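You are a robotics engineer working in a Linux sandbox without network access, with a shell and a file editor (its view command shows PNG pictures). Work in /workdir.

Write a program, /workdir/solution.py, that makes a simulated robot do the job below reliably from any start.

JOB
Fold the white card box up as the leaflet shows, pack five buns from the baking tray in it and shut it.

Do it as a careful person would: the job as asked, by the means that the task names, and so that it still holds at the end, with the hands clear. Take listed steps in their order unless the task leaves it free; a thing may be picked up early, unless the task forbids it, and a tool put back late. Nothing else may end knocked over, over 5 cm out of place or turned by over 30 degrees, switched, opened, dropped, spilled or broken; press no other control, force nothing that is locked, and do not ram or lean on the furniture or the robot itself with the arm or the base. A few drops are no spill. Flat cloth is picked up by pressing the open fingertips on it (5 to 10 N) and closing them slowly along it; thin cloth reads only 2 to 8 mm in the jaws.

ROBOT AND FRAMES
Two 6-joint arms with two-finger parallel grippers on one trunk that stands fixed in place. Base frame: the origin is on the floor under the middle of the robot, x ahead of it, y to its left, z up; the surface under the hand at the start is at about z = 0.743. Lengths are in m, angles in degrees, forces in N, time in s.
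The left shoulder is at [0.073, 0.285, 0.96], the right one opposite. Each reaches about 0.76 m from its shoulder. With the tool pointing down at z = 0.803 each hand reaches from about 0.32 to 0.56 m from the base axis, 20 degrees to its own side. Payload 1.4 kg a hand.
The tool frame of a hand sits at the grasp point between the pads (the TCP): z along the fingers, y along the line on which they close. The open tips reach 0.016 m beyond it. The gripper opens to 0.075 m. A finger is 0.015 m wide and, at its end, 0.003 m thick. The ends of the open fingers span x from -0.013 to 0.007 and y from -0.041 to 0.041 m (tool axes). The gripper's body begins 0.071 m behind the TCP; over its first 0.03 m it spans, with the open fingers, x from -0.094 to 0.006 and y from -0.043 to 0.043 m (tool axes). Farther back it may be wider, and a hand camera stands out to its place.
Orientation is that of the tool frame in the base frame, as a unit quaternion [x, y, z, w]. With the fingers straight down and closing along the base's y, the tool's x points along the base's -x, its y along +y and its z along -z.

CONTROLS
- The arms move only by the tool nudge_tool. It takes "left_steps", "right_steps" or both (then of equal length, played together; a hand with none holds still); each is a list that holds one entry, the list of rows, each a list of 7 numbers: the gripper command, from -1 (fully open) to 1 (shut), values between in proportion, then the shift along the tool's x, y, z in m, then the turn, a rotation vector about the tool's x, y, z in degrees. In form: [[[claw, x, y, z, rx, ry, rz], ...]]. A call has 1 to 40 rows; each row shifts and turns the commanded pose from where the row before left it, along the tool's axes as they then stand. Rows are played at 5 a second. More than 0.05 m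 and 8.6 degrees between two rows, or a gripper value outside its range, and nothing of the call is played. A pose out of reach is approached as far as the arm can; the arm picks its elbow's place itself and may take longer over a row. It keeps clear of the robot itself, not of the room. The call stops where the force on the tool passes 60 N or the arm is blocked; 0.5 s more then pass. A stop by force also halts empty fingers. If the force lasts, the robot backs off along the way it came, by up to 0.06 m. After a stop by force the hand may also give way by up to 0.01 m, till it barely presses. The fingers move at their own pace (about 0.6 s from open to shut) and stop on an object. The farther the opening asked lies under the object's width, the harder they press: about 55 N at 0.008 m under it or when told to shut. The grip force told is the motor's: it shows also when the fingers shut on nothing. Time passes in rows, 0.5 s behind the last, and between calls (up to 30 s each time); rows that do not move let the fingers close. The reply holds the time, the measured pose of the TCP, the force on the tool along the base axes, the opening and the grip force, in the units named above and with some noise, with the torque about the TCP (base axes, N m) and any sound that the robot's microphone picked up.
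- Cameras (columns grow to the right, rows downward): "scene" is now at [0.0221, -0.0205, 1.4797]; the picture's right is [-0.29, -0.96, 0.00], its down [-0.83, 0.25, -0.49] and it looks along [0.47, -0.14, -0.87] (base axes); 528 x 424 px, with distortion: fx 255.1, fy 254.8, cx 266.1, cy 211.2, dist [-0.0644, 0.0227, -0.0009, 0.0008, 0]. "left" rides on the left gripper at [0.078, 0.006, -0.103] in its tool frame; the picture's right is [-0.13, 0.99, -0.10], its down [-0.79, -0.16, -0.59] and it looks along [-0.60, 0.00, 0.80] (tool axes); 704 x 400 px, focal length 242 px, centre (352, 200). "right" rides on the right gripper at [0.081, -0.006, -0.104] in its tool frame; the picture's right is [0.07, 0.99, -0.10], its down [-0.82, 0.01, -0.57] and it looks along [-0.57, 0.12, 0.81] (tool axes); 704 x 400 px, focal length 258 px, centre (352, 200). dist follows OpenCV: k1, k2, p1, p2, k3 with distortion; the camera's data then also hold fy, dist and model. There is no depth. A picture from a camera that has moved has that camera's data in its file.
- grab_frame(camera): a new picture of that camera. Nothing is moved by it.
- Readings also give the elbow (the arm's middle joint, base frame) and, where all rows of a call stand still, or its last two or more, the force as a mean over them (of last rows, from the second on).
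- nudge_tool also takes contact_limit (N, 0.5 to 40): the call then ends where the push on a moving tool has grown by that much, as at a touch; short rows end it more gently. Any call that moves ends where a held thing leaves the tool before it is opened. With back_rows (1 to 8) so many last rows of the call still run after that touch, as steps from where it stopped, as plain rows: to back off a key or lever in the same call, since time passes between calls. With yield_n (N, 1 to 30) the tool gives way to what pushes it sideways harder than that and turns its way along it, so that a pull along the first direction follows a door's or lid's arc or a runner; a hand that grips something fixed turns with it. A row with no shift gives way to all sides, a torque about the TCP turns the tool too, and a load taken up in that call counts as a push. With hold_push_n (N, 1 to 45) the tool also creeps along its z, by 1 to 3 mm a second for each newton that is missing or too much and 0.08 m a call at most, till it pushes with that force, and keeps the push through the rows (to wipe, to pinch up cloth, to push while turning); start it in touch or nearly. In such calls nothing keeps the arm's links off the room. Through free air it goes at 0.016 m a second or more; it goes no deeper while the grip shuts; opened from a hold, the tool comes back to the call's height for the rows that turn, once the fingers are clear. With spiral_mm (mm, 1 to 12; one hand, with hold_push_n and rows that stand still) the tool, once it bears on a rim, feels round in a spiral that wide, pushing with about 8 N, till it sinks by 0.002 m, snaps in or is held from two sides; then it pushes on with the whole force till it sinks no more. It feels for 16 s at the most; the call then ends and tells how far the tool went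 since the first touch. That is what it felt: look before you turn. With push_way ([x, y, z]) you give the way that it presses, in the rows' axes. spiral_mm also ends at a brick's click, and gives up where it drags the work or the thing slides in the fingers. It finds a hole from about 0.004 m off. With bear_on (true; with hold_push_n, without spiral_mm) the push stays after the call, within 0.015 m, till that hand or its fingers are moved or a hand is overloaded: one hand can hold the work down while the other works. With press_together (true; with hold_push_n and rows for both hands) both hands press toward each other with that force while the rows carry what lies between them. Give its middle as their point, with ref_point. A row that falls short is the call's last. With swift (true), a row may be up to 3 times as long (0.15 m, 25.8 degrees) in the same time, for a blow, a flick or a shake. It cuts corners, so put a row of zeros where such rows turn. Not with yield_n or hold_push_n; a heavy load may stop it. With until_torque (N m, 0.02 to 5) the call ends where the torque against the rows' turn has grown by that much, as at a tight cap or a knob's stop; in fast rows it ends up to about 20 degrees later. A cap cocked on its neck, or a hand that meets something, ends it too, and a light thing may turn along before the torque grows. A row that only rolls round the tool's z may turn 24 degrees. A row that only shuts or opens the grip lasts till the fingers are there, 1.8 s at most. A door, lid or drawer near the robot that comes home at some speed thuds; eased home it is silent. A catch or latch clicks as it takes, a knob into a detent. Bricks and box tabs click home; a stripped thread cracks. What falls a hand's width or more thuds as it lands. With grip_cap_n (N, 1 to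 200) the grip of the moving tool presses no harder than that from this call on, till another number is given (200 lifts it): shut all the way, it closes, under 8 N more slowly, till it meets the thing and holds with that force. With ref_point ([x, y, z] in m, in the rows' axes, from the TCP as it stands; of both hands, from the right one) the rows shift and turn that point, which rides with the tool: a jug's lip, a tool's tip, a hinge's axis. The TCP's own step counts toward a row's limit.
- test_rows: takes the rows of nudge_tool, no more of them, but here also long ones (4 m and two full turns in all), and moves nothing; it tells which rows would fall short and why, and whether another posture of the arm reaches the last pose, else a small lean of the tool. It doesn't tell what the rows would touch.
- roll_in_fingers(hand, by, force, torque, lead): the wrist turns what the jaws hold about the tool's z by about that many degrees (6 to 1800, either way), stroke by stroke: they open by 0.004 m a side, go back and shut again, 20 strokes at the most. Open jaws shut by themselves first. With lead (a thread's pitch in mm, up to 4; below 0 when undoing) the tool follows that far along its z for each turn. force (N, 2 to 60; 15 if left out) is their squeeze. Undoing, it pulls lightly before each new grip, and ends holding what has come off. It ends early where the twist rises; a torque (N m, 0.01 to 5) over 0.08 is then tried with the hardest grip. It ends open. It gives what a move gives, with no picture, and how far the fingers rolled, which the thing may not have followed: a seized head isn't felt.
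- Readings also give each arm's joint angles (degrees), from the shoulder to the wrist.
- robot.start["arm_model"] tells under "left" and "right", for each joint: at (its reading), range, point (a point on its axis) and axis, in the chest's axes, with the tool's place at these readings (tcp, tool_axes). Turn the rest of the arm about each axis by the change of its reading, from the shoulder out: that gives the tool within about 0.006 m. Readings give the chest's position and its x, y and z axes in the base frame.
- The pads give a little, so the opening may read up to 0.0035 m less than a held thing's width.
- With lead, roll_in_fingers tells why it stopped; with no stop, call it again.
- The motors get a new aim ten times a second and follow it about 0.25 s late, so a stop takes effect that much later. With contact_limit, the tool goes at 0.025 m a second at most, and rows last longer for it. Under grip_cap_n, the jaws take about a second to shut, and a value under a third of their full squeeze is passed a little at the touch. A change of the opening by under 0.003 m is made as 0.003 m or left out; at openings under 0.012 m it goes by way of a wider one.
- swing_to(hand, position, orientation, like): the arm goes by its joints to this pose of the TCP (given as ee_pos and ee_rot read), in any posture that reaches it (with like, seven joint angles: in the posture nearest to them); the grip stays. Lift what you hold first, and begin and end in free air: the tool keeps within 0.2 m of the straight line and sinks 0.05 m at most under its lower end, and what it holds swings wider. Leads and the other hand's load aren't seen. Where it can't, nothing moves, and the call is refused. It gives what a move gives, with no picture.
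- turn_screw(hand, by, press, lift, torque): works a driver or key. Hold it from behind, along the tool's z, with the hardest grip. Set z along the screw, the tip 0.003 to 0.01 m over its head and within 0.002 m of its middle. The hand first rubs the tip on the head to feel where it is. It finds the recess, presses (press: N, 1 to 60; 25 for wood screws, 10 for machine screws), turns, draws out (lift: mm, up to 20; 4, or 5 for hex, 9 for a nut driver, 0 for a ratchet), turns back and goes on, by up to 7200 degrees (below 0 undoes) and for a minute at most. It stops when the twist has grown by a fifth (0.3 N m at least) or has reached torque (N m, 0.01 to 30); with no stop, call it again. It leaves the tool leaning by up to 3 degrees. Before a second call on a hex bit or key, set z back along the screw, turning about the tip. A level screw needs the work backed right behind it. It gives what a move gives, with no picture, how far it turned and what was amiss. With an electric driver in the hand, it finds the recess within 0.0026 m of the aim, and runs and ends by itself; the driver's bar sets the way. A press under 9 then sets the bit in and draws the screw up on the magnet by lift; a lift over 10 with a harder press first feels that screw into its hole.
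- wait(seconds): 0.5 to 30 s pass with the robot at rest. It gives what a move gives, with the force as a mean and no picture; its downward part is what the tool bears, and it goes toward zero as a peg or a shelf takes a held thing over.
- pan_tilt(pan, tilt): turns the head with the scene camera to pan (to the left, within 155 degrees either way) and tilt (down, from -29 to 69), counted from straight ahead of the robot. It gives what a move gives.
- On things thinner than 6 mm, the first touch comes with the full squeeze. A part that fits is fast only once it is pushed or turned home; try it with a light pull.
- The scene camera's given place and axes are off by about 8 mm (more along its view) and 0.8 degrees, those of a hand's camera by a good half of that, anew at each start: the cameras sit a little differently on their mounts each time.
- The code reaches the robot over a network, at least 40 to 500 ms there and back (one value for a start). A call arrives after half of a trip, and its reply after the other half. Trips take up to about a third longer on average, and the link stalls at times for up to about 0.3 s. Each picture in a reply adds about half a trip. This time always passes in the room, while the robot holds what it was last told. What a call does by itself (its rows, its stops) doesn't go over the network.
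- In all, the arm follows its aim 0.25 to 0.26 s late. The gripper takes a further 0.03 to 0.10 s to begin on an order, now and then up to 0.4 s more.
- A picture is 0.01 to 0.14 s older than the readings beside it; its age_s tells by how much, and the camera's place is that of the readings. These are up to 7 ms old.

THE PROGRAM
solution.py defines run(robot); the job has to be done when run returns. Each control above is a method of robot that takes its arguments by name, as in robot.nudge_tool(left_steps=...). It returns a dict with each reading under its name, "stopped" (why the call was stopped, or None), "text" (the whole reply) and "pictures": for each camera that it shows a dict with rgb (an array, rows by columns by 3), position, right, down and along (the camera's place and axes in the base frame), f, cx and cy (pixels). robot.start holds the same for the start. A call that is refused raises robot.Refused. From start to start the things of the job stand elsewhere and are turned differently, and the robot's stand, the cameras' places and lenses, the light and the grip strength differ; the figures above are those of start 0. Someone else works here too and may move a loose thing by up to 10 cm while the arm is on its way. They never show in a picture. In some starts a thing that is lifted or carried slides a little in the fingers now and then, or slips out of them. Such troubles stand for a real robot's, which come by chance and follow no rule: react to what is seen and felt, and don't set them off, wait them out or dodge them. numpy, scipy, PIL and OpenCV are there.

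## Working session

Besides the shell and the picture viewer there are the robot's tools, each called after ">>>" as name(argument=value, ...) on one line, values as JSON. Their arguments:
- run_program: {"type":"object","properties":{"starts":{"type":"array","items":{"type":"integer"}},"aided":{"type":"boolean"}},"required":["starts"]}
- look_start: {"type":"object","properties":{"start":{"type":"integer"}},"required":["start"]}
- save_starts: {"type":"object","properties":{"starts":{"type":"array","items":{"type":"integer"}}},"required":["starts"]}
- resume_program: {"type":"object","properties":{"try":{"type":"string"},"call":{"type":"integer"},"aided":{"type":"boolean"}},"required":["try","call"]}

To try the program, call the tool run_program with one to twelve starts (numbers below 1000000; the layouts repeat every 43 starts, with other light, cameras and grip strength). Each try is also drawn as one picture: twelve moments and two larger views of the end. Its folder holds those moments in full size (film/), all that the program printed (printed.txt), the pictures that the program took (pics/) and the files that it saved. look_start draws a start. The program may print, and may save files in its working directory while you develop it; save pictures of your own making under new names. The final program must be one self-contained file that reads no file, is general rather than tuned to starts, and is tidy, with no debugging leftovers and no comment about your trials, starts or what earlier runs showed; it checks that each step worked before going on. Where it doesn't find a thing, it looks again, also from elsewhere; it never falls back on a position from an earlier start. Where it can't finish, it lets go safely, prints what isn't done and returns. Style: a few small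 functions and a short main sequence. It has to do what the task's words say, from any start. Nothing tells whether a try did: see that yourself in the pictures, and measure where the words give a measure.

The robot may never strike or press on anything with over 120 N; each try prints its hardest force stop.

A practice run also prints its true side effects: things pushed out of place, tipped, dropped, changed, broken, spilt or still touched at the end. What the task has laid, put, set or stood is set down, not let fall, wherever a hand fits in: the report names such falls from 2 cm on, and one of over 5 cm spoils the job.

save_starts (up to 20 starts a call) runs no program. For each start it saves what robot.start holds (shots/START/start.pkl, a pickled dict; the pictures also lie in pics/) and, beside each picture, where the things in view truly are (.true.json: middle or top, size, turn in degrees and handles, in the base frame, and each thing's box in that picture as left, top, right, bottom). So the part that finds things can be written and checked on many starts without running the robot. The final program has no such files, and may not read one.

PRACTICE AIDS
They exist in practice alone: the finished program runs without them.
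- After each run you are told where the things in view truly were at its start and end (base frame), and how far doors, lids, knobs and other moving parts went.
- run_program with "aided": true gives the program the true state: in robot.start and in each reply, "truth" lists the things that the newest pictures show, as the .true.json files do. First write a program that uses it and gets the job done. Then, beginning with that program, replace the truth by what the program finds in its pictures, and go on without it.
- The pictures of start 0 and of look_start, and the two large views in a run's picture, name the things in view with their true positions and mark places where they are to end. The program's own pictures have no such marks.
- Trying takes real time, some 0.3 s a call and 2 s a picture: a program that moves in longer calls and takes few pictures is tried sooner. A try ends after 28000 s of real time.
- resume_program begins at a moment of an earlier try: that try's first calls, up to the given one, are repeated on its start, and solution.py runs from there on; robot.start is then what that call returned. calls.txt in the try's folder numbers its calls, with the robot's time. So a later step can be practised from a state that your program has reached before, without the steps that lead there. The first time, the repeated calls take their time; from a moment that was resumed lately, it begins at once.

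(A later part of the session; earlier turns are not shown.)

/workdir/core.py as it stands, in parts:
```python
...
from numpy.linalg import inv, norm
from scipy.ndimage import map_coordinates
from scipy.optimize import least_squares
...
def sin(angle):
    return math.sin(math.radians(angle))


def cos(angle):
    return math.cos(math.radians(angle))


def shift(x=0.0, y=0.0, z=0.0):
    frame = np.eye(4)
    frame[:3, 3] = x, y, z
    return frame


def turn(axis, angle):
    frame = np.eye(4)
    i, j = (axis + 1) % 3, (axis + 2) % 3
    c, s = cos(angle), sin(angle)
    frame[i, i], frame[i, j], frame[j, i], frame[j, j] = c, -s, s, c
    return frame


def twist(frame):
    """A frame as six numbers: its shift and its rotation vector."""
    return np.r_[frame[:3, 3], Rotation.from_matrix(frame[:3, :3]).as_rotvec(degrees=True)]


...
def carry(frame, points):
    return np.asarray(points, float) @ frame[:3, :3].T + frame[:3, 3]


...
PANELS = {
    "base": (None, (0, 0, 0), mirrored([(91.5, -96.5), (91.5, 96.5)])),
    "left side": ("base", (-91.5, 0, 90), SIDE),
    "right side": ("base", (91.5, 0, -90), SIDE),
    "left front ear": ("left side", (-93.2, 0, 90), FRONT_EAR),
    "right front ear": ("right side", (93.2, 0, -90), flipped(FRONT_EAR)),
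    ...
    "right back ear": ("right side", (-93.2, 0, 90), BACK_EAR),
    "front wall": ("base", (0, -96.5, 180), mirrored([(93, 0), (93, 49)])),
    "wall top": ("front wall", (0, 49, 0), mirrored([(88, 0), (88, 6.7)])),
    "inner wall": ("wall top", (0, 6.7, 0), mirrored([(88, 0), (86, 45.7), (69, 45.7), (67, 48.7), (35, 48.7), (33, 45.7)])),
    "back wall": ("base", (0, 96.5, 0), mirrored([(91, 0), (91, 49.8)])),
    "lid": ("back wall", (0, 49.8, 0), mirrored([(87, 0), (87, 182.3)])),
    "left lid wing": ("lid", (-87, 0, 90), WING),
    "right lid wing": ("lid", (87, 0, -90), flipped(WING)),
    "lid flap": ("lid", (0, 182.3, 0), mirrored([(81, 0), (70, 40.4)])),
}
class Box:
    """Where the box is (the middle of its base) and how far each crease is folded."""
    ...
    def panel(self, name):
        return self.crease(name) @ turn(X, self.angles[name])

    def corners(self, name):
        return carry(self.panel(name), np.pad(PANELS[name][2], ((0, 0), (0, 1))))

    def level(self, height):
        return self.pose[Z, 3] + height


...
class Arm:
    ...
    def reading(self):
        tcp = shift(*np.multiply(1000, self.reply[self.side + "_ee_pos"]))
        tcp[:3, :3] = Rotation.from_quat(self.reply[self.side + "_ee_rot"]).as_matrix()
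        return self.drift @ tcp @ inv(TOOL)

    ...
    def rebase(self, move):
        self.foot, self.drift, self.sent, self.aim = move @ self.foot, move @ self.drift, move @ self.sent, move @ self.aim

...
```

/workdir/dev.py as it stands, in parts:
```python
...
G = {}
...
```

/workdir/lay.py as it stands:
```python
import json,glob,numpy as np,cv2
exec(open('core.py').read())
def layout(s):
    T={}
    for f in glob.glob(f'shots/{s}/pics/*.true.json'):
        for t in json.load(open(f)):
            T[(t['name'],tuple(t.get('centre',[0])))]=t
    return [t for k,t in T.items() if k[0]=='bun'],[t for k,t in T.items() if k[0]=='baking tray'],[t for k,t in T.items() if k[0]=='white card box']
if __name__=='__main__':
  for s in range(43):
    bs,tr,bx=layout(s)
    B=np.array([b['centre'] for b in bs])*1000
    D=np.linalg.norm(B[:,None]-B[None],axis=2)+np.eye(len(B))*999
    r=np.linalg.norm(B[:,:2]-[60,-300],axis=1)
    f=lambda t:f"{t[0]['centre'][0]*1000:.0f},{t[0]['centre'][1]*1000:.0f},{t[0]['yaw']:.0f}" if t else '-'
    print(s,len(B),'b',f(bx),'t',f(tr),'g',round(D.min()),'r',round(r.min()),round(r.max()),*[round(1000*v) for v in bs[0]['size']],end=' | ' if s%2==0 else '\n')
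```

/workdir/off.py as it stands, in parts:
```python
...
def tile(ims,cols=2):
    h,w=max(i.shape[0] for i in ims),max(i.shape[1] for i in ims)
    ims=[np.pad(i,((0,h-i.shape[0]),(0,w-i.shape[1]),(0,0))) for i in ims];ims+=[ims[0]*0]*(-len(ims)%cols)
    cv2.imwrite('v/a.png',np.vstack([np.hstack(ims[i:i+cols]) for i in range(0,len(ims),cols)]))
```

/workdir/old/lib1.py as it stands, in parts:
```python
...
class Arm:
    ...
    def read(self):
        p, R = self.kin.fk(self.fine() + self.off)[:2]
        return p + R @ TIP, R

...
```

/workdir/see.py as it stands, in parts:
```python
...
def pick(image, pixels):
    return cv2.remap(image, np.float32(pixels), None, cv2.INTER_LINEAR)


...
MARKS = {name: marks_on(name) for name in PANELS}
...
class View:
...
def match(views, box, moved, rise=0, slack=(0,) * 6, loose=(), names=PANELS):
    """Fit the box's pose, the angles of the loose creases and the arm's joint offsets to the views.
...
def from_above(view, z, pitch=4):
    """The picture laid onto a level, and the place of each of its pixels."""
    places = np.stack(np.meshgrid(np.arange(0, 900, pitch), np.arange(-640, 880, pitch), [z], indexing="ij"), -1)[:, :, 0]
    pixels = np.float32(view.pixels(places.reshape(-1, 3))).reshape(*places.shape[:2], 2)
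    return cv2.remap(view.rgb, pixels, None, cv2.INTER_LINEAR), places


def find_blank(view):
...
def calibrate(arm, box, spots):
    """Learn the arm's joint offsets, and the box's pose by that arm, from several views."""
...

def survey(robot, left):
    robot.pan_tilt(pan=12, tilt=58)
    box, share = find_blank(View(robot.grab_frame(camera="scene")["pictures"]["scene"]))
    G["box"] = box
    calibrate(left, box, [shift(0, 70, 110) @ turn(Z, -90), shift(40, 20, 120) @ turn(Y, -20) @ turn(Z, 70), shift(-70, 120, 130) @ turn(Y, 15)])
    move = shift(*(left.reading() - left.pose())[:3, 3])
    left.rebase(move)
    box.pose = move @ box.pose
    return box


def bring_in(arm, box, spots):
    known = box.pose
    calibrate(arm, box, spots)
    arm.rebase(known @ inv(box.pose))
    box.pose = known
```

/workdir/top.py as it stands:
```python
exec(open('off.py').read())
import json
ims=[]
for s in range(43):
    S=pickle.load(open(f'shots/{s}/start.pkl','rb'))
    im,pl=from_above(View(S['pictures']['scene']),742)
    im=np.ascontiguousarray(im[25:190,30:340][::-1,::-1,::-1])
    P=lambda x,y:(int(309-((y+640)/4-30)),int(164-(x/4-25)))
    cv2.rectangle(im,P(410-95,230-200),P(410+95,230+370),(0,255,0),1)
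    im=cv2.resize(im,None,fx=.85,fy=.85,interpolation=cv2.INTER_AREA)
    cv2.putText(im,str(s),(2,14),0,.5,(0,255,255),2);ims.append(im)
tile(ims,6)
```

```bash
cd /workdir && sed -i 's/for t in json.load(open(f)):/for t in json.load(open(f))["things"]:/' lay.py && python3 lay.py; python3 top.py
```

```text
0 5 b 449,38,-4 t 371,-322,125 g 76 r 204 419 48 50 25 | 1 5 b 439,219,-8 t 429,-183,-9 g 69 r 315 469 48 50 25
2 5 b 338,261,18 t 378,-99,137 g 71 r 264 458 51 53 24 | 3 5 b 416,176,-8 t 468,-168,68 g 75 r 335 513 52 54 25
4 5 b 434,125,23 t 446,-297,-153 g 64 r 332 462 46 48 26 | 5 5 b 449,182,-11 t 482,-221,39 g 76 r 359 497 52 55 26
6 5 b 484,91,15 t 413,-283,-157 g 75 r 289 420 51 54 25 | 7 5 b 414,245,-1 t 461,-153,-12 g 76 r 354 513 52 55 26
8 5 b 441,195,11 t 467,-178,107 g 71 r 338 520 50 53 27 | 9 5 b 345,60,8 t 320,-260,81 g 83 r 176 360 51 54 27
10 5 b 420,288,-35 t 405,-91,0 g 78 r 321 488 53 56 25 | 11 5 b 469,291,7 t - g 63 r 363 552 48 51 27
12 5 b 513,114,1 t 459,-329,-104 g 71 r 293 513 53 56 27 | 13 5 b 370,163,-11 t 420,-190,107 g 76 r 284 476 54 56 28
14 5 b 291,188,-2 t 335,-219,157 g 66 r 189 389 49 52 26 | 15 5 b 338,195,2 t 383,-169,-68 g 67 r 265 447 48 51 24
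16 5 b 357,246,-9 t 386,-93,-86 g 68 r 287 493 48 50 25 | 17 5 b 428,292,-8 t - g 76 r 334 471 49 51 25
18 5 b 494,40,-24 t - g 69 r 453 538 53 56 25 | 19 5 b 448,194,-9 t 441,-152,-60 g 70 r 311 507 47 50 26
20 5 b 273,279,8 t 427,-92,-9 g 67 r 343 524 49 51 25 | 21 5 b 466,193,-29 t 430,-175,-124 g 71 r 311 494 51 54 26
22 5 b 502,280,21 t 458,-120,-115 g 64 r 353 508 47 50 28 | 23 5 b 410,100,1 t 438,-225,-89 g 78 r 288 469 46 48 27
24 5 b 464,272,21 t 443,-153,93 g 70 r 307 515 48 50 27 | 25 5 b 469,213,12 t - g 71 r 363 531 48 50 27
26 5 b 402,148,-10 t - g 72 r 367 535 49 52 26 | 27 5 b 477,-10,2 t 525,-350,4 g 78 r 409 530 47 50 28
28 5 b 538,150,36 t - g 68 r 441 641 53 56 24 | 29 5 b 449,125,10 t 438,-223,-174 g 71 r 334 425 48 51 25
30 5 b 473,163,-16 t - g 73 r 371 527 53 55 25 | 31 5 b 452,213,9 t 460,-134,74 g 66 r 349 521 52 54 25
32 5 b 443,144,1 t 399,-237,105 g 65 r 275 425 46 49 28 | 33 5 b 280,274,4 t 394,-105,-90 g 65 r 300 472 49 52 25
34 5 b 360,313,30 t 439,-156,110 g 64 r 337 493 49 52 26 | 35 5 b 476,144,-10 t 551,-214,-57 g 74 r 409 602 48 50 25
36 5 b 425,320,9 t - g 76 r 362 566 50 53 27 | 37 5 b 503,263,18 t 598,-149,42 g 73 r 507 641 48 50 25
38 5 b 452,233,16 t 382,-166,165 g 82 r 278 432 52 55 27 | 39 5 b 382,194,2 t - g 74 r 286 463 53 56 28
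40 5 b 422,95,20 t 533,-212,94 g 79 r 378 556 53 56 27 | 41 5 b 299,170,0 t 375,-180,91 g 78 r 243 435 47 50 26
42 5 b 447,217,-6 t 458,-102,-94 g 65 r 368 531 51 53 28 | 
```

View /workdir/v/a.png

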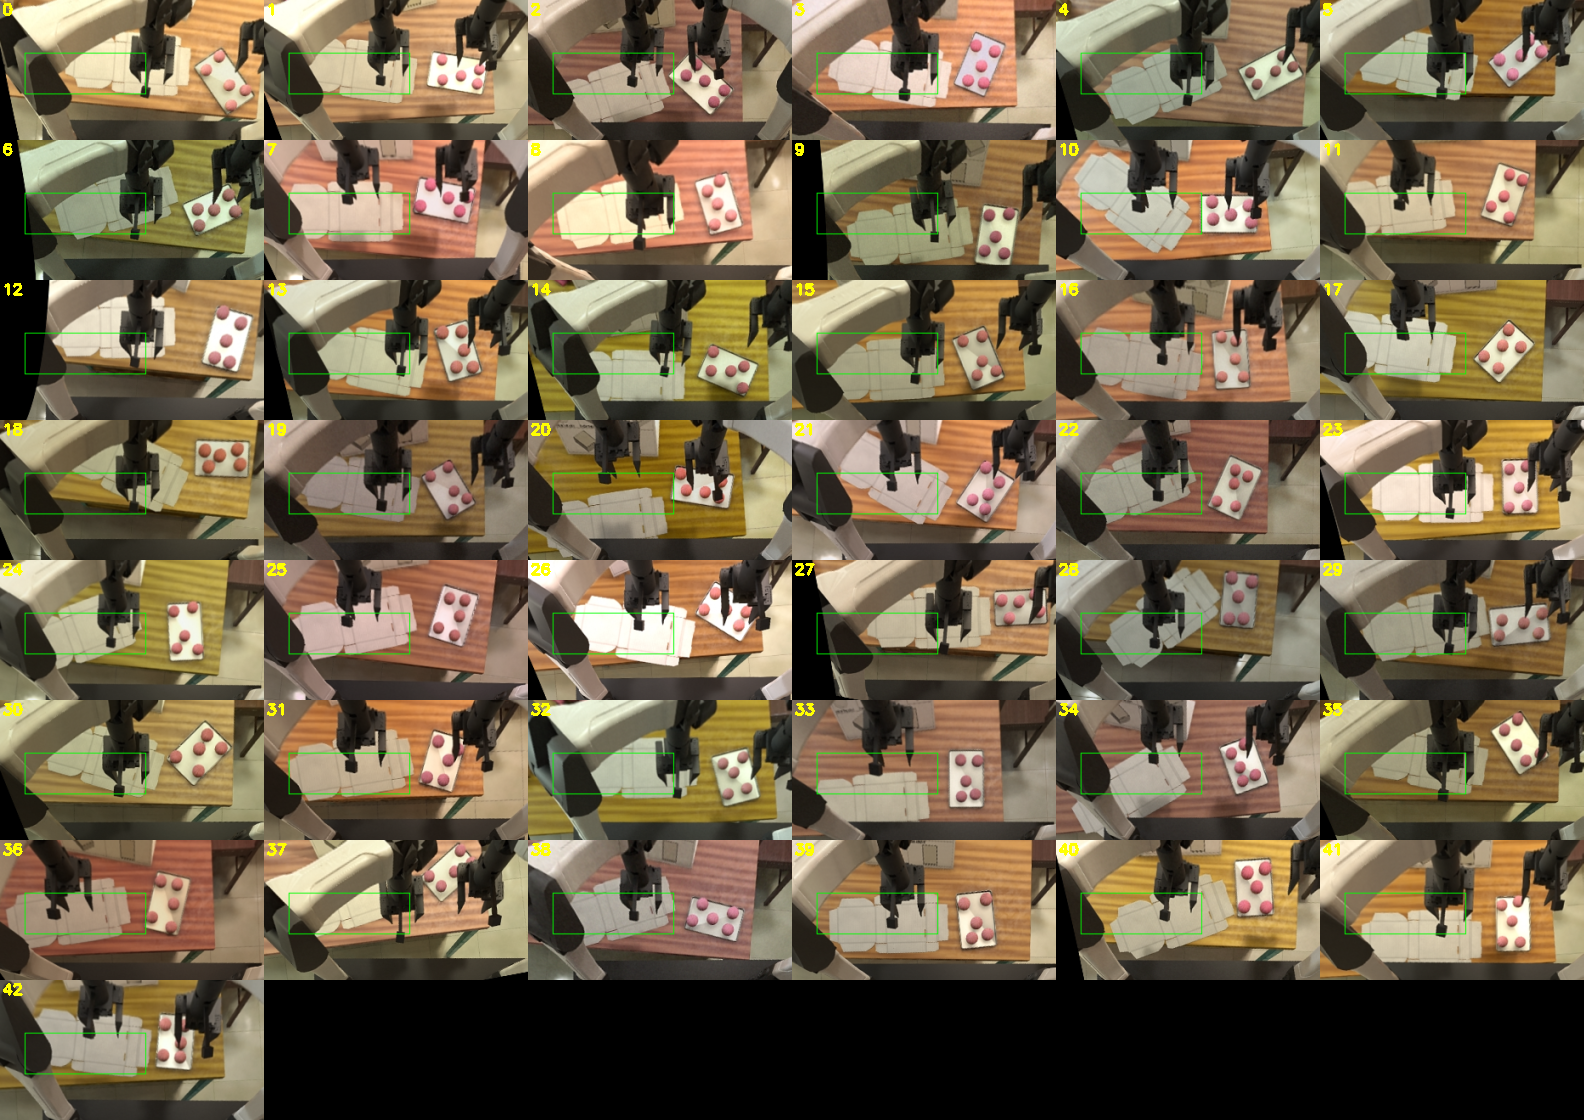

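```bash
cd /workdir && cat > buns.py <<'E'


# ---------------------------------------------------------------- the buns

def pinkness(image):
    red, green, blue = np.log(np.float32(image) + 20).transpose(2, 0, 1)
    return red + 0.7 * blue - 1.7 * green


def find_buns(view, z):
    """The middles of round patches of a bun's size that are pinker than what is around them; the clearest first."""
    image, places = from_above(view, z, 2)
    pink = cv2.GaussianBlur(pinkness(image), (0, 0), 1)

    def ring(radius):
        return np.sort([np.roll(pink, (round(radius / 2 * cos(a)), round(radius / 2 * sin(a))), (0, 1)) for a in range(0, 360, 18)], axis=0)

    inside, around = ring(17), ring(33)
    scores = cv2.GaussianBlur(inside[2] - around[13], (0, 0), 2)
    peaks = np.argwhere((scores == cv2.dilate(scores, np.ones((29, 29)))) & (scores > 0.06) & (inside[10] > 0.15))
    return [np.r_[places[i, j], scores[i, j], inside[10, i, j]] for i, j in sorted(peaks, key=lambda peak: -scores[tuple(peak)])]
E
cat > t15.py <<'E'
exec(open('off.py').read()+open('buns.py').read())
from lay import layout
for cam in ('scene','right'):
  for s in range(46):
    S=pickle.load(open(f'shots/{s}/start.pkl','rb'))
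    B=np.array([b['centre'] for b in layout(s)[0]])*1000
    t=time.time()
    F=[f for f in find_buns(View(S['pictures'][cam]),B[0,2]) if f[1]<250 and f[0]<780]
    ok=[norm(B[:,:2]-f[:2],axis=1).min()<45 for f in F]
    g=[f for f,o in zip(F,ok) if o];b=[f for f,o in zip(F,ok) if not o]
    print(f"{s}:{len(g)} {min([f[3] for f in g]+[9]):.2f}/{min([f[4] for f in g]+[9]):.2f}",*[f"x{f[3]:.2f}/{f[4]:.2f}" for f in b[:2]],end=' | ')
  print(time.time()-t)
E
python3 t15.py
```

```text
0:5 0.21/0.31 | 1:5 0.30/0.46 | 2:5 0.09/0.52 | 3:5 0.33/0.63 | 4:4 0.23/0.25 | 5:4 0.16/0.44 | 6:5 0.26/0.23 | 7:4 0.29/0.73 | 8:5 0.22/0.41 x0.08/0.24 x0.07/0.25 | 9:5 0.39/0.48 | 10:5 0.25/0.46 | 11:5 0.35/0.53 | 12:5 0.21/0.36 | 13:5 0.20/0.32 | 14:5 0.35/0.38 | 15:5 0.29/0.34 | 16:5 0.19/0.31 | 17:5 0.31/0.35 | 18:5 0.21/0.29 | 19:5 0.27/0.45 | 20:3 0.32/0.48 | 21:5 0.25/0.54 | 22:5 0.32/0.46 | 23:5 0.14/0.37 | 24:5 0.32/0.41 | 25:5 0.26/0.47 | 26:4 0.25/0.43 | 27:3 0.32/0.46 | 28:5 0.22/0.38 | 29:5 0.21/0.30 | 30:5 0.28/0.35 | 31:4 0.36/0.56 | 32:5 0.23/0.25 | 33:5 0.28/0.43 | 34:5 0.12/0.46 | 35:4 0.33/0.42 | 36:5 0.20/0.38 | 37:4 0.20/0.35 | 38:5 0.25/0.48 | 39:5 0.25/0.39 | 40:5 0.36/0.64 | 41:5 0.25/0.37 | 42:4 0.16/0.36 | 43:5 0.21/0.31 | 44:5 0.21/0.32 | 45:5 0.12/0.27 | 0.06349563598632812
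0:5 0.34/0.38 | 1:5 0.50/0.68 | 2:4 0.47/0.65 | 3:4 0.23/0.52 | 4:5 0.15/0.43 | 5:4 0.24/0.56 | 6:4 0.31/0.44 | 7:5 0.35/0.64 | 8:2 0.15/0.41 x0.25/0.39 x0.18/0.40 | 9:5 0.48/0.56 | 10:5 0.25/0.49 | 11:3 0.42/0.78 | 12:2 0.16/0.59 | 13:5 0.17/0.29 | 14:5 0.46/0.47 | 15:4 0.39/0.60 | 16:5 0.29/0.47 | 17:5 0.12/0.42 | 18:2 0.10/0.47 | 19:5 0.25/0.37 | 20:5 0.32/0.59 | 21:5 0.27/0.37 | 22:3 0.27/0.43 | 23:5 0.37/0.32 | 24:1 0.48/0.53 x0.49/0.54 x0.49/0.57 | 25:5 0.22/0.45 | 26:4 0.27/0.32 | 27:4 0.34/0.55 | 28:4 0.13/0.33 | 29:4 0.22/0.37 | 30:2 0.37/0.59 x0.40/0.61 | 31:5 0.41/0.44 | 32:5 0.29/0.33 | 33:5 0.34/0.54 | 34:5 0.42/0.56 | 35:5 0.34/0.48 | 36:3 0.11/0.36 x0.16/0.37 | 37:5 0.24/0.47 | 38:5 0.20/0.54 x0.10/0.26 | 39:5 0.15/0.34 | 40:4 0.21/0.53 | 41:4 0.09/0.23 | 42:5 0.27/0.39 | 43:5 0.35/0.47 | 44:5 0.29/0.37 | 45:5 0.26/0.37 | 0.06685304641723633
```

```bash
cd /workdir && python3 - <<'E'
s=open('see.py').read()
old=s[s.index("def survey("):s.index("def bring_in(")]
new='''class Table:
    """What the head camera tells of the table: how far it reaches and where it is bare."""

    def __init__(self, robot):
        robot.pan_tilt(pan=8, tilt=58)
        self.robot, self.drift = robot, np.eye(4)

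    def view(self):
        view = View(self.robot.grab_frame(camera="scene")["pictures"]["scene"])
        view.mount = self.drift @ view.mount
        return view

    def chart(self, view, box):
        """Note how deep each place lies in other things, and how far beyond the edge."""
        image, places = from_above(view, box.level(0))
        self.origin, tint = places[0, 0], np.log(cv2.GaussianBlur(np.float32(image), (0, 0), 1) + 15)
        tint -= tint.mean(2, keepdims=True)
        under = np.zeros(image.shape[:2], np.uint8)
        for name in PANELS:
            cv2.fillPoly(under, [np.int32((box.corners(name) - self.origin)[:, 1::-1] / 4)], 1)
        away = distance_transform_edt(1 - under, 4)
        card, wood = np.median(tint[away == 0], axis=0), np.median(tint[(away > 8) & (away < 40)], axis=0)
        parts, _ = label(binary_opening((norm(tint - wood, axis=2) < 0.6 * norm(card - wood)) | (away < 12), iterations=3))
        bare = binary_closing(parts == parts[under > 0][0], iterations=7)
        top = cv2.fillConvexPoly(0 * under, cv2.convexHull(np.argwhere(bare)[:, ::-1]), 1)
        self.beyond = np.float32(distance_transform_edt(1 - top, 4))
        self.within = np.float32(np.maximum(0, 20 - distance_transform_edt(~binary_opening(top & ~bare, iterations=5), 4)))

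    def station(self, box, x, y, heading):
        """The pose nearest to this one in which the box lies on the table, clear of other things."""
        outlines = {name: carry(inv(box.pose) @ box.panel(name), np.pad(MARKS[name][:, :2], ((0, 0), (0, 1)))) for name in PANELS}
        whole, floor = np.concatenate(list(outlines.values())), np.array([(x, y, 0) for x in (-85, 85) for y in (-95, 280)])

        def pose(off):
            return shift(x + off[0], y + off[1], box.level(0)) @ turn(Z, heading + off[2])

        def cost(off):
            on = lambda chart, points: pick(chart, (carry(inv(self.drift) @ pose(off), points) - self.origin)[None, :, 1::-1] / 4)
            return norm(np.divide(off, (20, 50, 7))) ** 2 + on(self.within, whole).sum() / 60 + on(self.beyond, floor).sum() / 3

        return pose(min(itertools.product(range(-60, 41, 10), range(-120, 81, 10), range(-12, 13, 3)), key=cost))


def survey(table, arm):
    view = table.view()
    box, share = find_blank(view)
    G["box"] = box
    table.chart(view, box)
    seen = box.pose
    calibrate(arm, box, [shift(0, 70, 110) @ turn(Z, -90), shift(40, 20, 120) @ turn(Y, -20) @ turn(Z, 70), shift(-70, 120, 130) @ turn(Y, 15)])
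    move = shift(*(arm.reading() - arm.pose())[:3, 3])
    arm.rebase(move)
    box.pose = move @ box.pose
    table.drift = box.pose @ inv(seen)
    return box


'''
s=s.replace(old,new)
open('see.py','w').write(s)
s=open('core.py').read()
s=s.replace("from scipy.ndimage import map_coordinates","from scipy.ndimage import binary_closing, binary_opening, distance_transform_edt, label")
open('core.py','w').write(s)
E
grep -n map_coord *.py | head -3
cat > t16.py <<'E'
exec(open('off.py').read())
ims=[]
for s in map(int,sys.argv[1:]):
    S=pickle.load(open(f'shots/{s}/start.pkl','rb'))
    v=View(S['pictures']['scene'])
    from lay import layout
    b=layout(s)[2][0];box=Box(shift(*np.multiply(1000,b['centre']))@turn(Z,b['yaw']))
    match([v],box,15)
    T=Table(types.SimpleNamespace(pan_tilt=lambda **k:0));T.chart(v,box)
    im,pl=from_above(v,box.level(0));im=np.ascontiguousarray(im[...,::-1])
    im[T.within>19]=im[T.within>19]//2+np.uint8([127,0,0]);im[T.beyond>0]//=2
    out=[]
    for st,ang,col in (((410,230,0),{"left side":80},(0,255,0)),((400,200,-25),{"right side":80,"inner wall":80,"front wall":25},(0,255,255)),((430,150,0),{"front wall":90,"wall top":90,"right lid wing":90,"lid flap":50},(0,0,255)),((375,115,-18),{"left lid wing":90},(255,255,0))):
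        box.angles.update(ang)
        if st[2]:box.angles.update({k:85 for k in PANELS if 'ear' in k})
        box.pose=T.station(box,*st);out.append(np.round(twist(box.pose)[[0,1,5]]-st).astype(int))
        for n in ('base','lid','inner wall','right lid wing'): cv2.polylines(im,[np.int32((box.corners(n)-T.origin)[:,1::-1]/4)],True,col)
    print(s,*out)
    im=np.ascontiguousarray(im[25:200,30:350][::-1,::-1]);cv2.putText(im,str(s),(2,14),0,.5,(0,255,255),2);ims.append(im)
tile(ims,4)
E
python3 t16.py 2 4 10 12 18 20 27 28 33 37 9 16
```

```text
solution.py:9:from scipy.ndimage import map_coordinates
vis0.py:2:from scipy.ndimage import map_coordinates
vis0.py:31:        v=map_coordinates(g,[xy[...,1],xy[...,0]],order=1,cval=np.nan);v2=map_coordinates(g2,[xy[...,1],xy[...,0]],order=1,cval=np.nan)
2 [-60 -80  12] [-60  80   3] [-60   0  12] [-60  50  12]
4 [ -10 -110   12] [ -40 -100   12] [  0 -50   0] [-10 -10   3]
10 [ 0 30  0] [ 0 30  0] [ 0 10  0] [ 0 60  3]
12 [   0 -100   -6] [-10 -60   6] [  40 -120  -12] [20 20  3]
18 [-10 -60 -12] [-10 -20   0] [  40 -120  -12] [  40 -120  -12]
20 [-60 -40  12] [-60   0  12] [-60 -30  12] [-60  80  12]
27 [ -10 -100   12] [  10 -100   -6] [-20 -20  12] [ 10 -30  -9]
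28 [40  0 12] [ 40 -30  12] [40  0  0] [40 10 12]
33 [-50  30   0] [-50  80   9] [-50 -40   9] [-30  40   9]
37 [30 70  6] [30 70 12] [40 80  0] [40 80 12]
9 [-60 -70   0] [ -50 -100   12] [-60 -20  -3] [-30 -20   3]
16 [-50  70  -9] [-20  30   3] [-40 -20   3] [-10  10   3]
```

View /workdir/v/a.png

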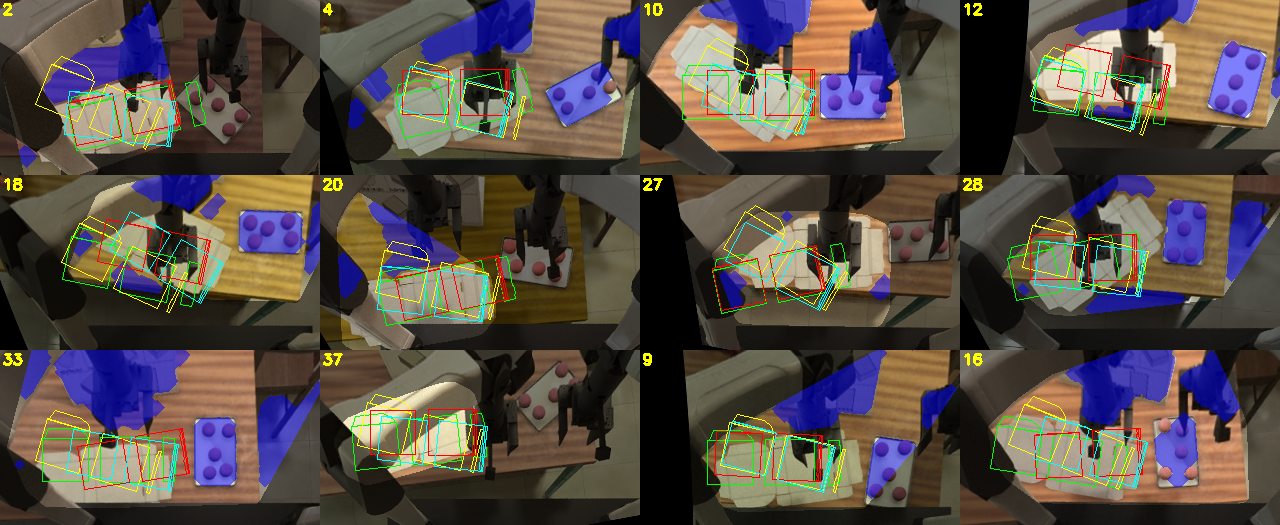

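```bash
cd /workdir && ls && cat core.py
```

```text
brief.sh
buns.py
cal2.pkl
core.py
crop.py
dev.py
e10.py
e11.py
e12.py
e13.py
e14.py
e15.py
e16.py
e17.py
e18.py
e19.py
e20.py
e21.py
e22.py
e23.py
e24.py
e25.py
e8.py
e9.py
fold.py
fold0.py
fold1.py
fold2.py
j.py
lay.py
lib0.py
mk.py
mont.py
off.py
old
ov.py
pics
runs
see.py
shots
show.py
solution.py
start0
stats.py
t1.py
t10.py
t11.py
t12.py
t13.py
t14.py
t15.py
t16.py
t2.py
t3.py
t4.py
t5.py
t6.py
t7.py
t8.py
t9.py
top.py
v
vis0.py
vis1.py
import itertools
import math
import re
from contextlib import suppress

import cv2
import numpy as np
from numpy.linalg import inv, norm
from scipy.ndimage import binary_closing, binary_opening, distance_transform_edt, label
from scipy.optimize import least_squares
from scipy.spatial.transform import Rotation

# ---------------------------------------------------------------- frames (4 x 4, mm, degrees)

X, Y, Z = 0, 1, 2


def sin(angle):
    return math.sin(math.radians(angle))


def cos(angle):
    return math.cos(math.radians(angle))


def shift(x=0.0, y=0.0, z=0.0):
    frame = np.eye(4)
    frame[:3, 3] = x, y, z
    return frame


def turn(axis, angle):
    frame = np.eye(4)
    i, j = (axis + 1) % 3, (axis + 2) % 3
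    c, s = cos(angle), sin(angle)
    frame[i, i], frame[i, j], frame[j, i], frame[j, j] = c, -s, s, c
    return frame


def twist(frame):
    """A frame as six numbers: its shift and its rotation vector."""
    return np.r_[frame[:3, 3], Rotation.from_matrix(frame[:3, :3]).as_rotvec(degrees=True)]


def untwist(six):
    frame = shift(*six[:3])
    frame[:3, :3] = Rotation.from_rotvec(six[3:6], degrees=True).as_matrix()
    return frame


def carry(frame, points):
    return np.asarray(points, float) @ frame[:3, :3].T + frame[:3, 3]


# ---------------------------------------------------------------- the box

def mirrored(half):
    return half + [(-x, y) for x, y in half[::-1]]


def flipped(outline):
    return [(-x, y) for x, y in outline[::-1]]


FRONT_EAR = [(47.3, 0), (47.3, 38.5), (36.5, 59.2), (2.5, 59.2), (2.5, 0)]
BACK_EAR = [(47.3, 0), (47.3, 36.5), (36.5, 56.2), (2.5, 56.2), (2.5, 0)]
WING = [(175.3, 0), (159.3, 40.7), (51, 40.7), (23.3, 26.5), (9, 13), (5.4, 0)]
SIDE = mirrored([(93.2, 0), (93.2, 49.5)])

# Panel: parent, place of its crease on the parent (x, y, heading), outline.
# A panel's x runs along its crease, its y away from the crease, its z out of its inner face.
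PANELS = {
    "base": (None, (0, 0, 0), mirrored([(91.5, -96.5), (91.5, 96.5)])),
    "left side": ("base", (-91.5, 0, 90), SIDE),
    "right side": ("base", (91.5, 0, -90), SIDE),
    "left front ear": ("left side", (-93.2, 0, 90), FRONT_EAR),
    "right front ear": ("right side", (93.2, 0, -90), flipped(FRONT_EAR)),
    "left back ear": ("left side", (93.2, 0, -90), flipped(BACK_EAR)),
    "right back ear": ("right side", (-93.2, 0, 90), BACK_EAR),
    "front wall": ("base", (0, -96.5, 180), mirrored([(93, 0), (93, 49)])),
    "wall top": ("front wall", (0, 49, 0), mirrored([(88, 0), (88, 6.7)])),
    "inner wall": ("wall top", (0, 6.7, 0), mirrored([(88, 0), (86, 45.7), (69, 45.7), (67, 48.7), (35, 48.7), (33, 45.7)])),
    "back wall": ("base", (0, 96.5, 0), mirrored([(91, 0), (91, 49.8)])),
    "lid": ("back wall", (0, 49.8, 0), mirrored([(87, 0), (87, 182.3)])),
    "left lid wing": ("lid", (-87, 0, 90), WING),
    "right lid wing": ("lid", (87, 0, -90), flipped(WING)),
    "lid flap": ("lid", (0, 182.3, 0), mirrored([(81, 0), (70, 40.4)])),
}


class Box:
    """Where the box is (the middle of its base) and how far each crease is folded."""

    def __init__(self, pose):
        self.pose = pose
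        self.angles = dict.fromkeys(PANELS, 0.0)

    def crease(self, name):
        parent, (x, y, heading), _ = PANELS[name]
        return (self.panel(parent) if parent else self.pose) @ shift(x, y) @ turn(Z, heading)

    def panel(self, name):
        return self.crease(name) @ turn(X, self.angles[name])

    def corners(self, name):
        return carry(self.panel(name), np.pad(PANELS[name][2], ((0, 0), (0, 1))))

    def level(self, height):
        return self.pose[Z, 3] + height


def carried_by(name):
    return [name] + [other for child in PANELS if PANELS[child][0] == name for other in carried_by(child)]


def depth(name):
    return max(y for _, y in PANELS[name][2])


# ---------------------------------------------------------------- the arms

OPEN = 75
TOOL = shift(z=16) @ turn(Y, 180)  # the TCP in a hand's frame, which lies between the tips, z up the fingers
STIFFNESS = np.radians([80e3, 80e3, 80e3, 10e3, 10e3, 10e3]) * np.pi / 180
FRICTION = np.array([0.13, 0.25, 0.25, 0.2, 0.2, 0.2])  # degrees by which each joint trails its aim
UPPER_ARM, FOREARM, ELBOW_CRANK = 264.0, 252.3, 13.8
HAND = [(0, 45, 0), (0, -45, 0), (0, 62, 95), (0, -62, 95), (-100, 0, 120), (95, 0, 95)]


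class Failed(Exception):
    pass


class Arm:
    def __init__(self, robot, side):
        model = robot.start["arm_model"][side]
        self.robot, self.side, self.reply = robot, side, robot.start
        self.foot = shift(*1000 * np.add(model["point"][0], robot.start["chest position"])[:2], 1000 * robot.start["chest position"][2])
        self.limits = np.delete(model["range"], 2, axis=0)
        self.offsets = self.usual = self.lag = np.zeros(6)
        self.bracket = self.drift = np.eye(4)
        self.sent, self.width = self.reading(), self.opening()
        self.forget()

    def forget(self):
        self.queue, self.aim, self.load = [], self.pose(), np.zeros((3, 4))

    def fail(self, why):
        self.forget()
        raise Failed(f"the {self.side} arm {why}")

    def opening(self):
        return 1000 * self.reply[self.side + "_gripper_width"]

    def reading(self):
        tcp = shift(*np.multiply(1000, self.reply[self.side + "_ee_pos"]))
        tcp[:3, :3] = Rotation.from_quat(self.reply[self.side + "_ee_rot"]).as_matrix()
        return self.drift @ tcp @ inv(TOOL)

    def pose(self):
        return self.forward(self.joints(self.reading()) + self.offsets)

    def correct(self, play):
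        self.offsets = self.usual + play
        self.aim, self.sent = self.pose(), self.forward(self.joints(self.reading()) + self.lag)

    def rebase(self, move):
        self.foot, self.drift, self.sent, self.aim = move @ self.foot, move @ self.drift, move @ self.sent, move @ self.aim

    def forward(self, q):
        elbow = self.foot @ turn(Z, -q[0]) @ shift(20) @ turn(Y, q[1]) @ shift(z=UPPER_ARM)
        wrist = elbow @ turn(Y, q[2] - ELBOW_CRANK) @ shift(z=FOREARM) @ turn(Y, q[3] + ELBOW_CRANK - 180)
        return wrist @ shift(z=-74) @ turn(X, q[4] - 90) @ turn(Z, q[5]) @ shift(-44, 0, -182.7)

    def joints(self, pose):
        wrist = inv(self.foot) @ pose @ shift(44, 0, 182.7)
        swing = -math.degrees(math.atan2(wrist[Y, 3], wrist[X, 3]))
        wrist = turn(Z, swing) @ wrist
        pitch = math.atan2(wrist[X, Z], wrist[Z, Z])
        out, up = wrist[X, 3] + 74 * math.sin(pitch) - 20, wrist[Z, 3] + 74 * math.cos(pitch)
        bend = math.acos(np.clip((out ** 2 + up ** 2 - UPPER_ARM ** 2 - FOREARM ** 2) / (2 * UPPER_ARM * FOREARM), -1, 1))
        rise = math.atan2(out, up) - math.atan2(FOREARM * math.sin(bend), UPPER_ARM + FOREARM * math.cos(bend))
        q = np.degrees([rise, bend, pitch - rise - bend, -math.asin(wrist[Y, Z]), math.atan2(wrist[Y, X], wrist[Y, Y])])
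        return np.r_[swing, q + [0, ELBOW_CRANK, 180 - ELBOW_CRANK, 90, 0]]

    def levers(self, q):
        """How a degree of each joint changes the hand's frame."""
        return np.array([self.forward(q + nudge) - self.forward(q - nudge) for nudge in np.eye(6) / 2])[:, :3]

    def needed_push(self, most):
        """The force that would bring the hand to its aim against what now holds it back."""
        levers = self.levers(self.joints(self.aim))[..., 3]
        push = self.load[:, 3] + np.linalg.solve(levers.T / STIFFNESS @ levers + np.eye(3), (self.aim - self.pose())[:3, 3])
        return push / max(1, norm(push) / most)

    def ease(self, poses):
        """Degrees by which the joints stay clear of their ends, and of a stretched elbow, over these poses."""
        q = np.array([self.joints(pose) - self.offsets for pose in poses])
        return min((q - self.limits[:, 0]).min(), (self.limits[:, 1] - q).min(), (q[:, 2].min() - 35) / 2)

    def handiest(self, poses, ways, plenty=8):
        """The first of these turns of the hand in which it takes all the poses with ease."""
        return max(ways, key=lambda way: min(plenty, self.ease([pose @ way for pose in poses])))

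    def room(self, pose):
        """How far the hand keeps from the robot's body, in mm."""
        parts = carry(inv(self.drift) @ pose, HAND)
        return np.maximum(parts[:, X] - 170, parts[:, Z] - 890).min()

    def command(self, q, load):
        """Where to aim the soft joints so that they overcome their friction and exert a load.
        Where that aim would lie in the robot's body, the push is slanted a little outward."""
        levers = self.levers(q)
        for slant in np.linspace(0, 0.2, 11):
            beyond = np.tensordot(levers, load - np.outer([slant, 0, 0], load[Z])) / STIFFNESS
            pose = self.forward(q - self.offsets + self.lag + beyond / max(1, norm(beyond @ levers[..., 3]) / 165))
            if self.room(pose) > 0:
                break
        return pose

    def to(self, pose=None, width=None, push=(0, 0, 0), at=(0, 0, 0), step=30, rows=1):
        """Queue a straight move, at whose end the hand exerts the force `push` at its point `at`."""
        start, before = self.aim, self.load
        self.aim, self.load = start if pose is None else pose, np.outer(push, [*at, 1])
        self.width = self.width if width is None else width
        way = twist(inv(start) @ self.aim)
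        rows = math.ceil(max(rows, norm(way[:3]) / step, norm(way[3:]) / 8, norm(push - before[:, 3]) / 7))
        q = self.joints(start)
        for part in np.arange(1, rows + 1) / rows:
            goal = start @ untwist(way * part)
            if self.ease([goal]) < -3:
                self.fail("can't reach its work")
            self.lag, q = np.clip(self.lag + self.joints(goal) - q, -FRICTION, FRICTION), self.joints(goal)
            self.queue.append((self.command(q, before + part * (self.load - before)), self.width))
        return self

    def over(self, pose, level):
        """A pose raised to the height `level`, and leaned about the tips as far as the arm needs it."""
        heading, raised = turn(Z, -self.joints(pose)[0]), shift(z=max(0, level - pose[Z, 3])) @ pose
        axis = pose[:3, :3].T @ heading[:3, Y]
        return raised @ self.handiest([raised], [untwist([0, 0, 0, *-lean * axis]) for lean in range(0, 45, 4)], 3)

    def travel(self, pose, level, width=OPEN):
        """Queue a move to a pose by way of the height `level`."""
        if self.aim[Z, 3] < level:
            self.to(self.over(self.aim, level))
        here, there = self.joints(self.aim), self.joints(self.over(pose, level))
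        for q in np.linspace(here, there, 2 + int(max(norm(there - here) / 8, norm((pose - self.aim)[:2, 3]) / 45)))[1:]:
            self.to(self.forward(q), width, step=48)
        return self.to(pose)

    def go(self, grip=200):
        """Play what is queued, squeezing with at most `grip` N."""
        while self.queue:
            rows, sent = [], self.sent
            while len(rows) < min(40, len(self.queue)):
                pose, width = self.queue[len(rows)]
                way = twist(inv(sent @ TOOL) @ pose @ TOOL)
                parts = math.ceil(max(1, norm(way[:3]) / 49, norm(way[3:]) / 8.5))
                sent = sent @ TOOL @ untwist(way / parts) @ inv(TOOL)
                if parts > 1:
                    self.queue.insert(len(rows), (sent, width))
                rows.append(np.r_[np.clip(1 - 2 * width / OPEN, -1, 1), way[:3] / parts / 1000, way[3:] / parts].tolist())
            if self.side + " hand would fall short" in self.robot.test_rows(**{self.side + "_steps": [rows]}):
                self.fail("has no room for its work")
            self.reply, self.sent = self.robot.nudge_tool(**{self.side + "_steps": [rows]}, grip_cap_n=grip), sent
            if self.reply["stopped"]:
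                self.other.reply = self.reply
                self.sent, self.other.sent = self.reading(), self.other.reading()
                if "left the tool" not in self.reply["stopped"]:
                    self.fail("was stopped on its way")
                rows = rows[:int(re.search(r"row (\d+)", self.reply["stopped"])[1])]
            del self.queue[:len(rows)]
```

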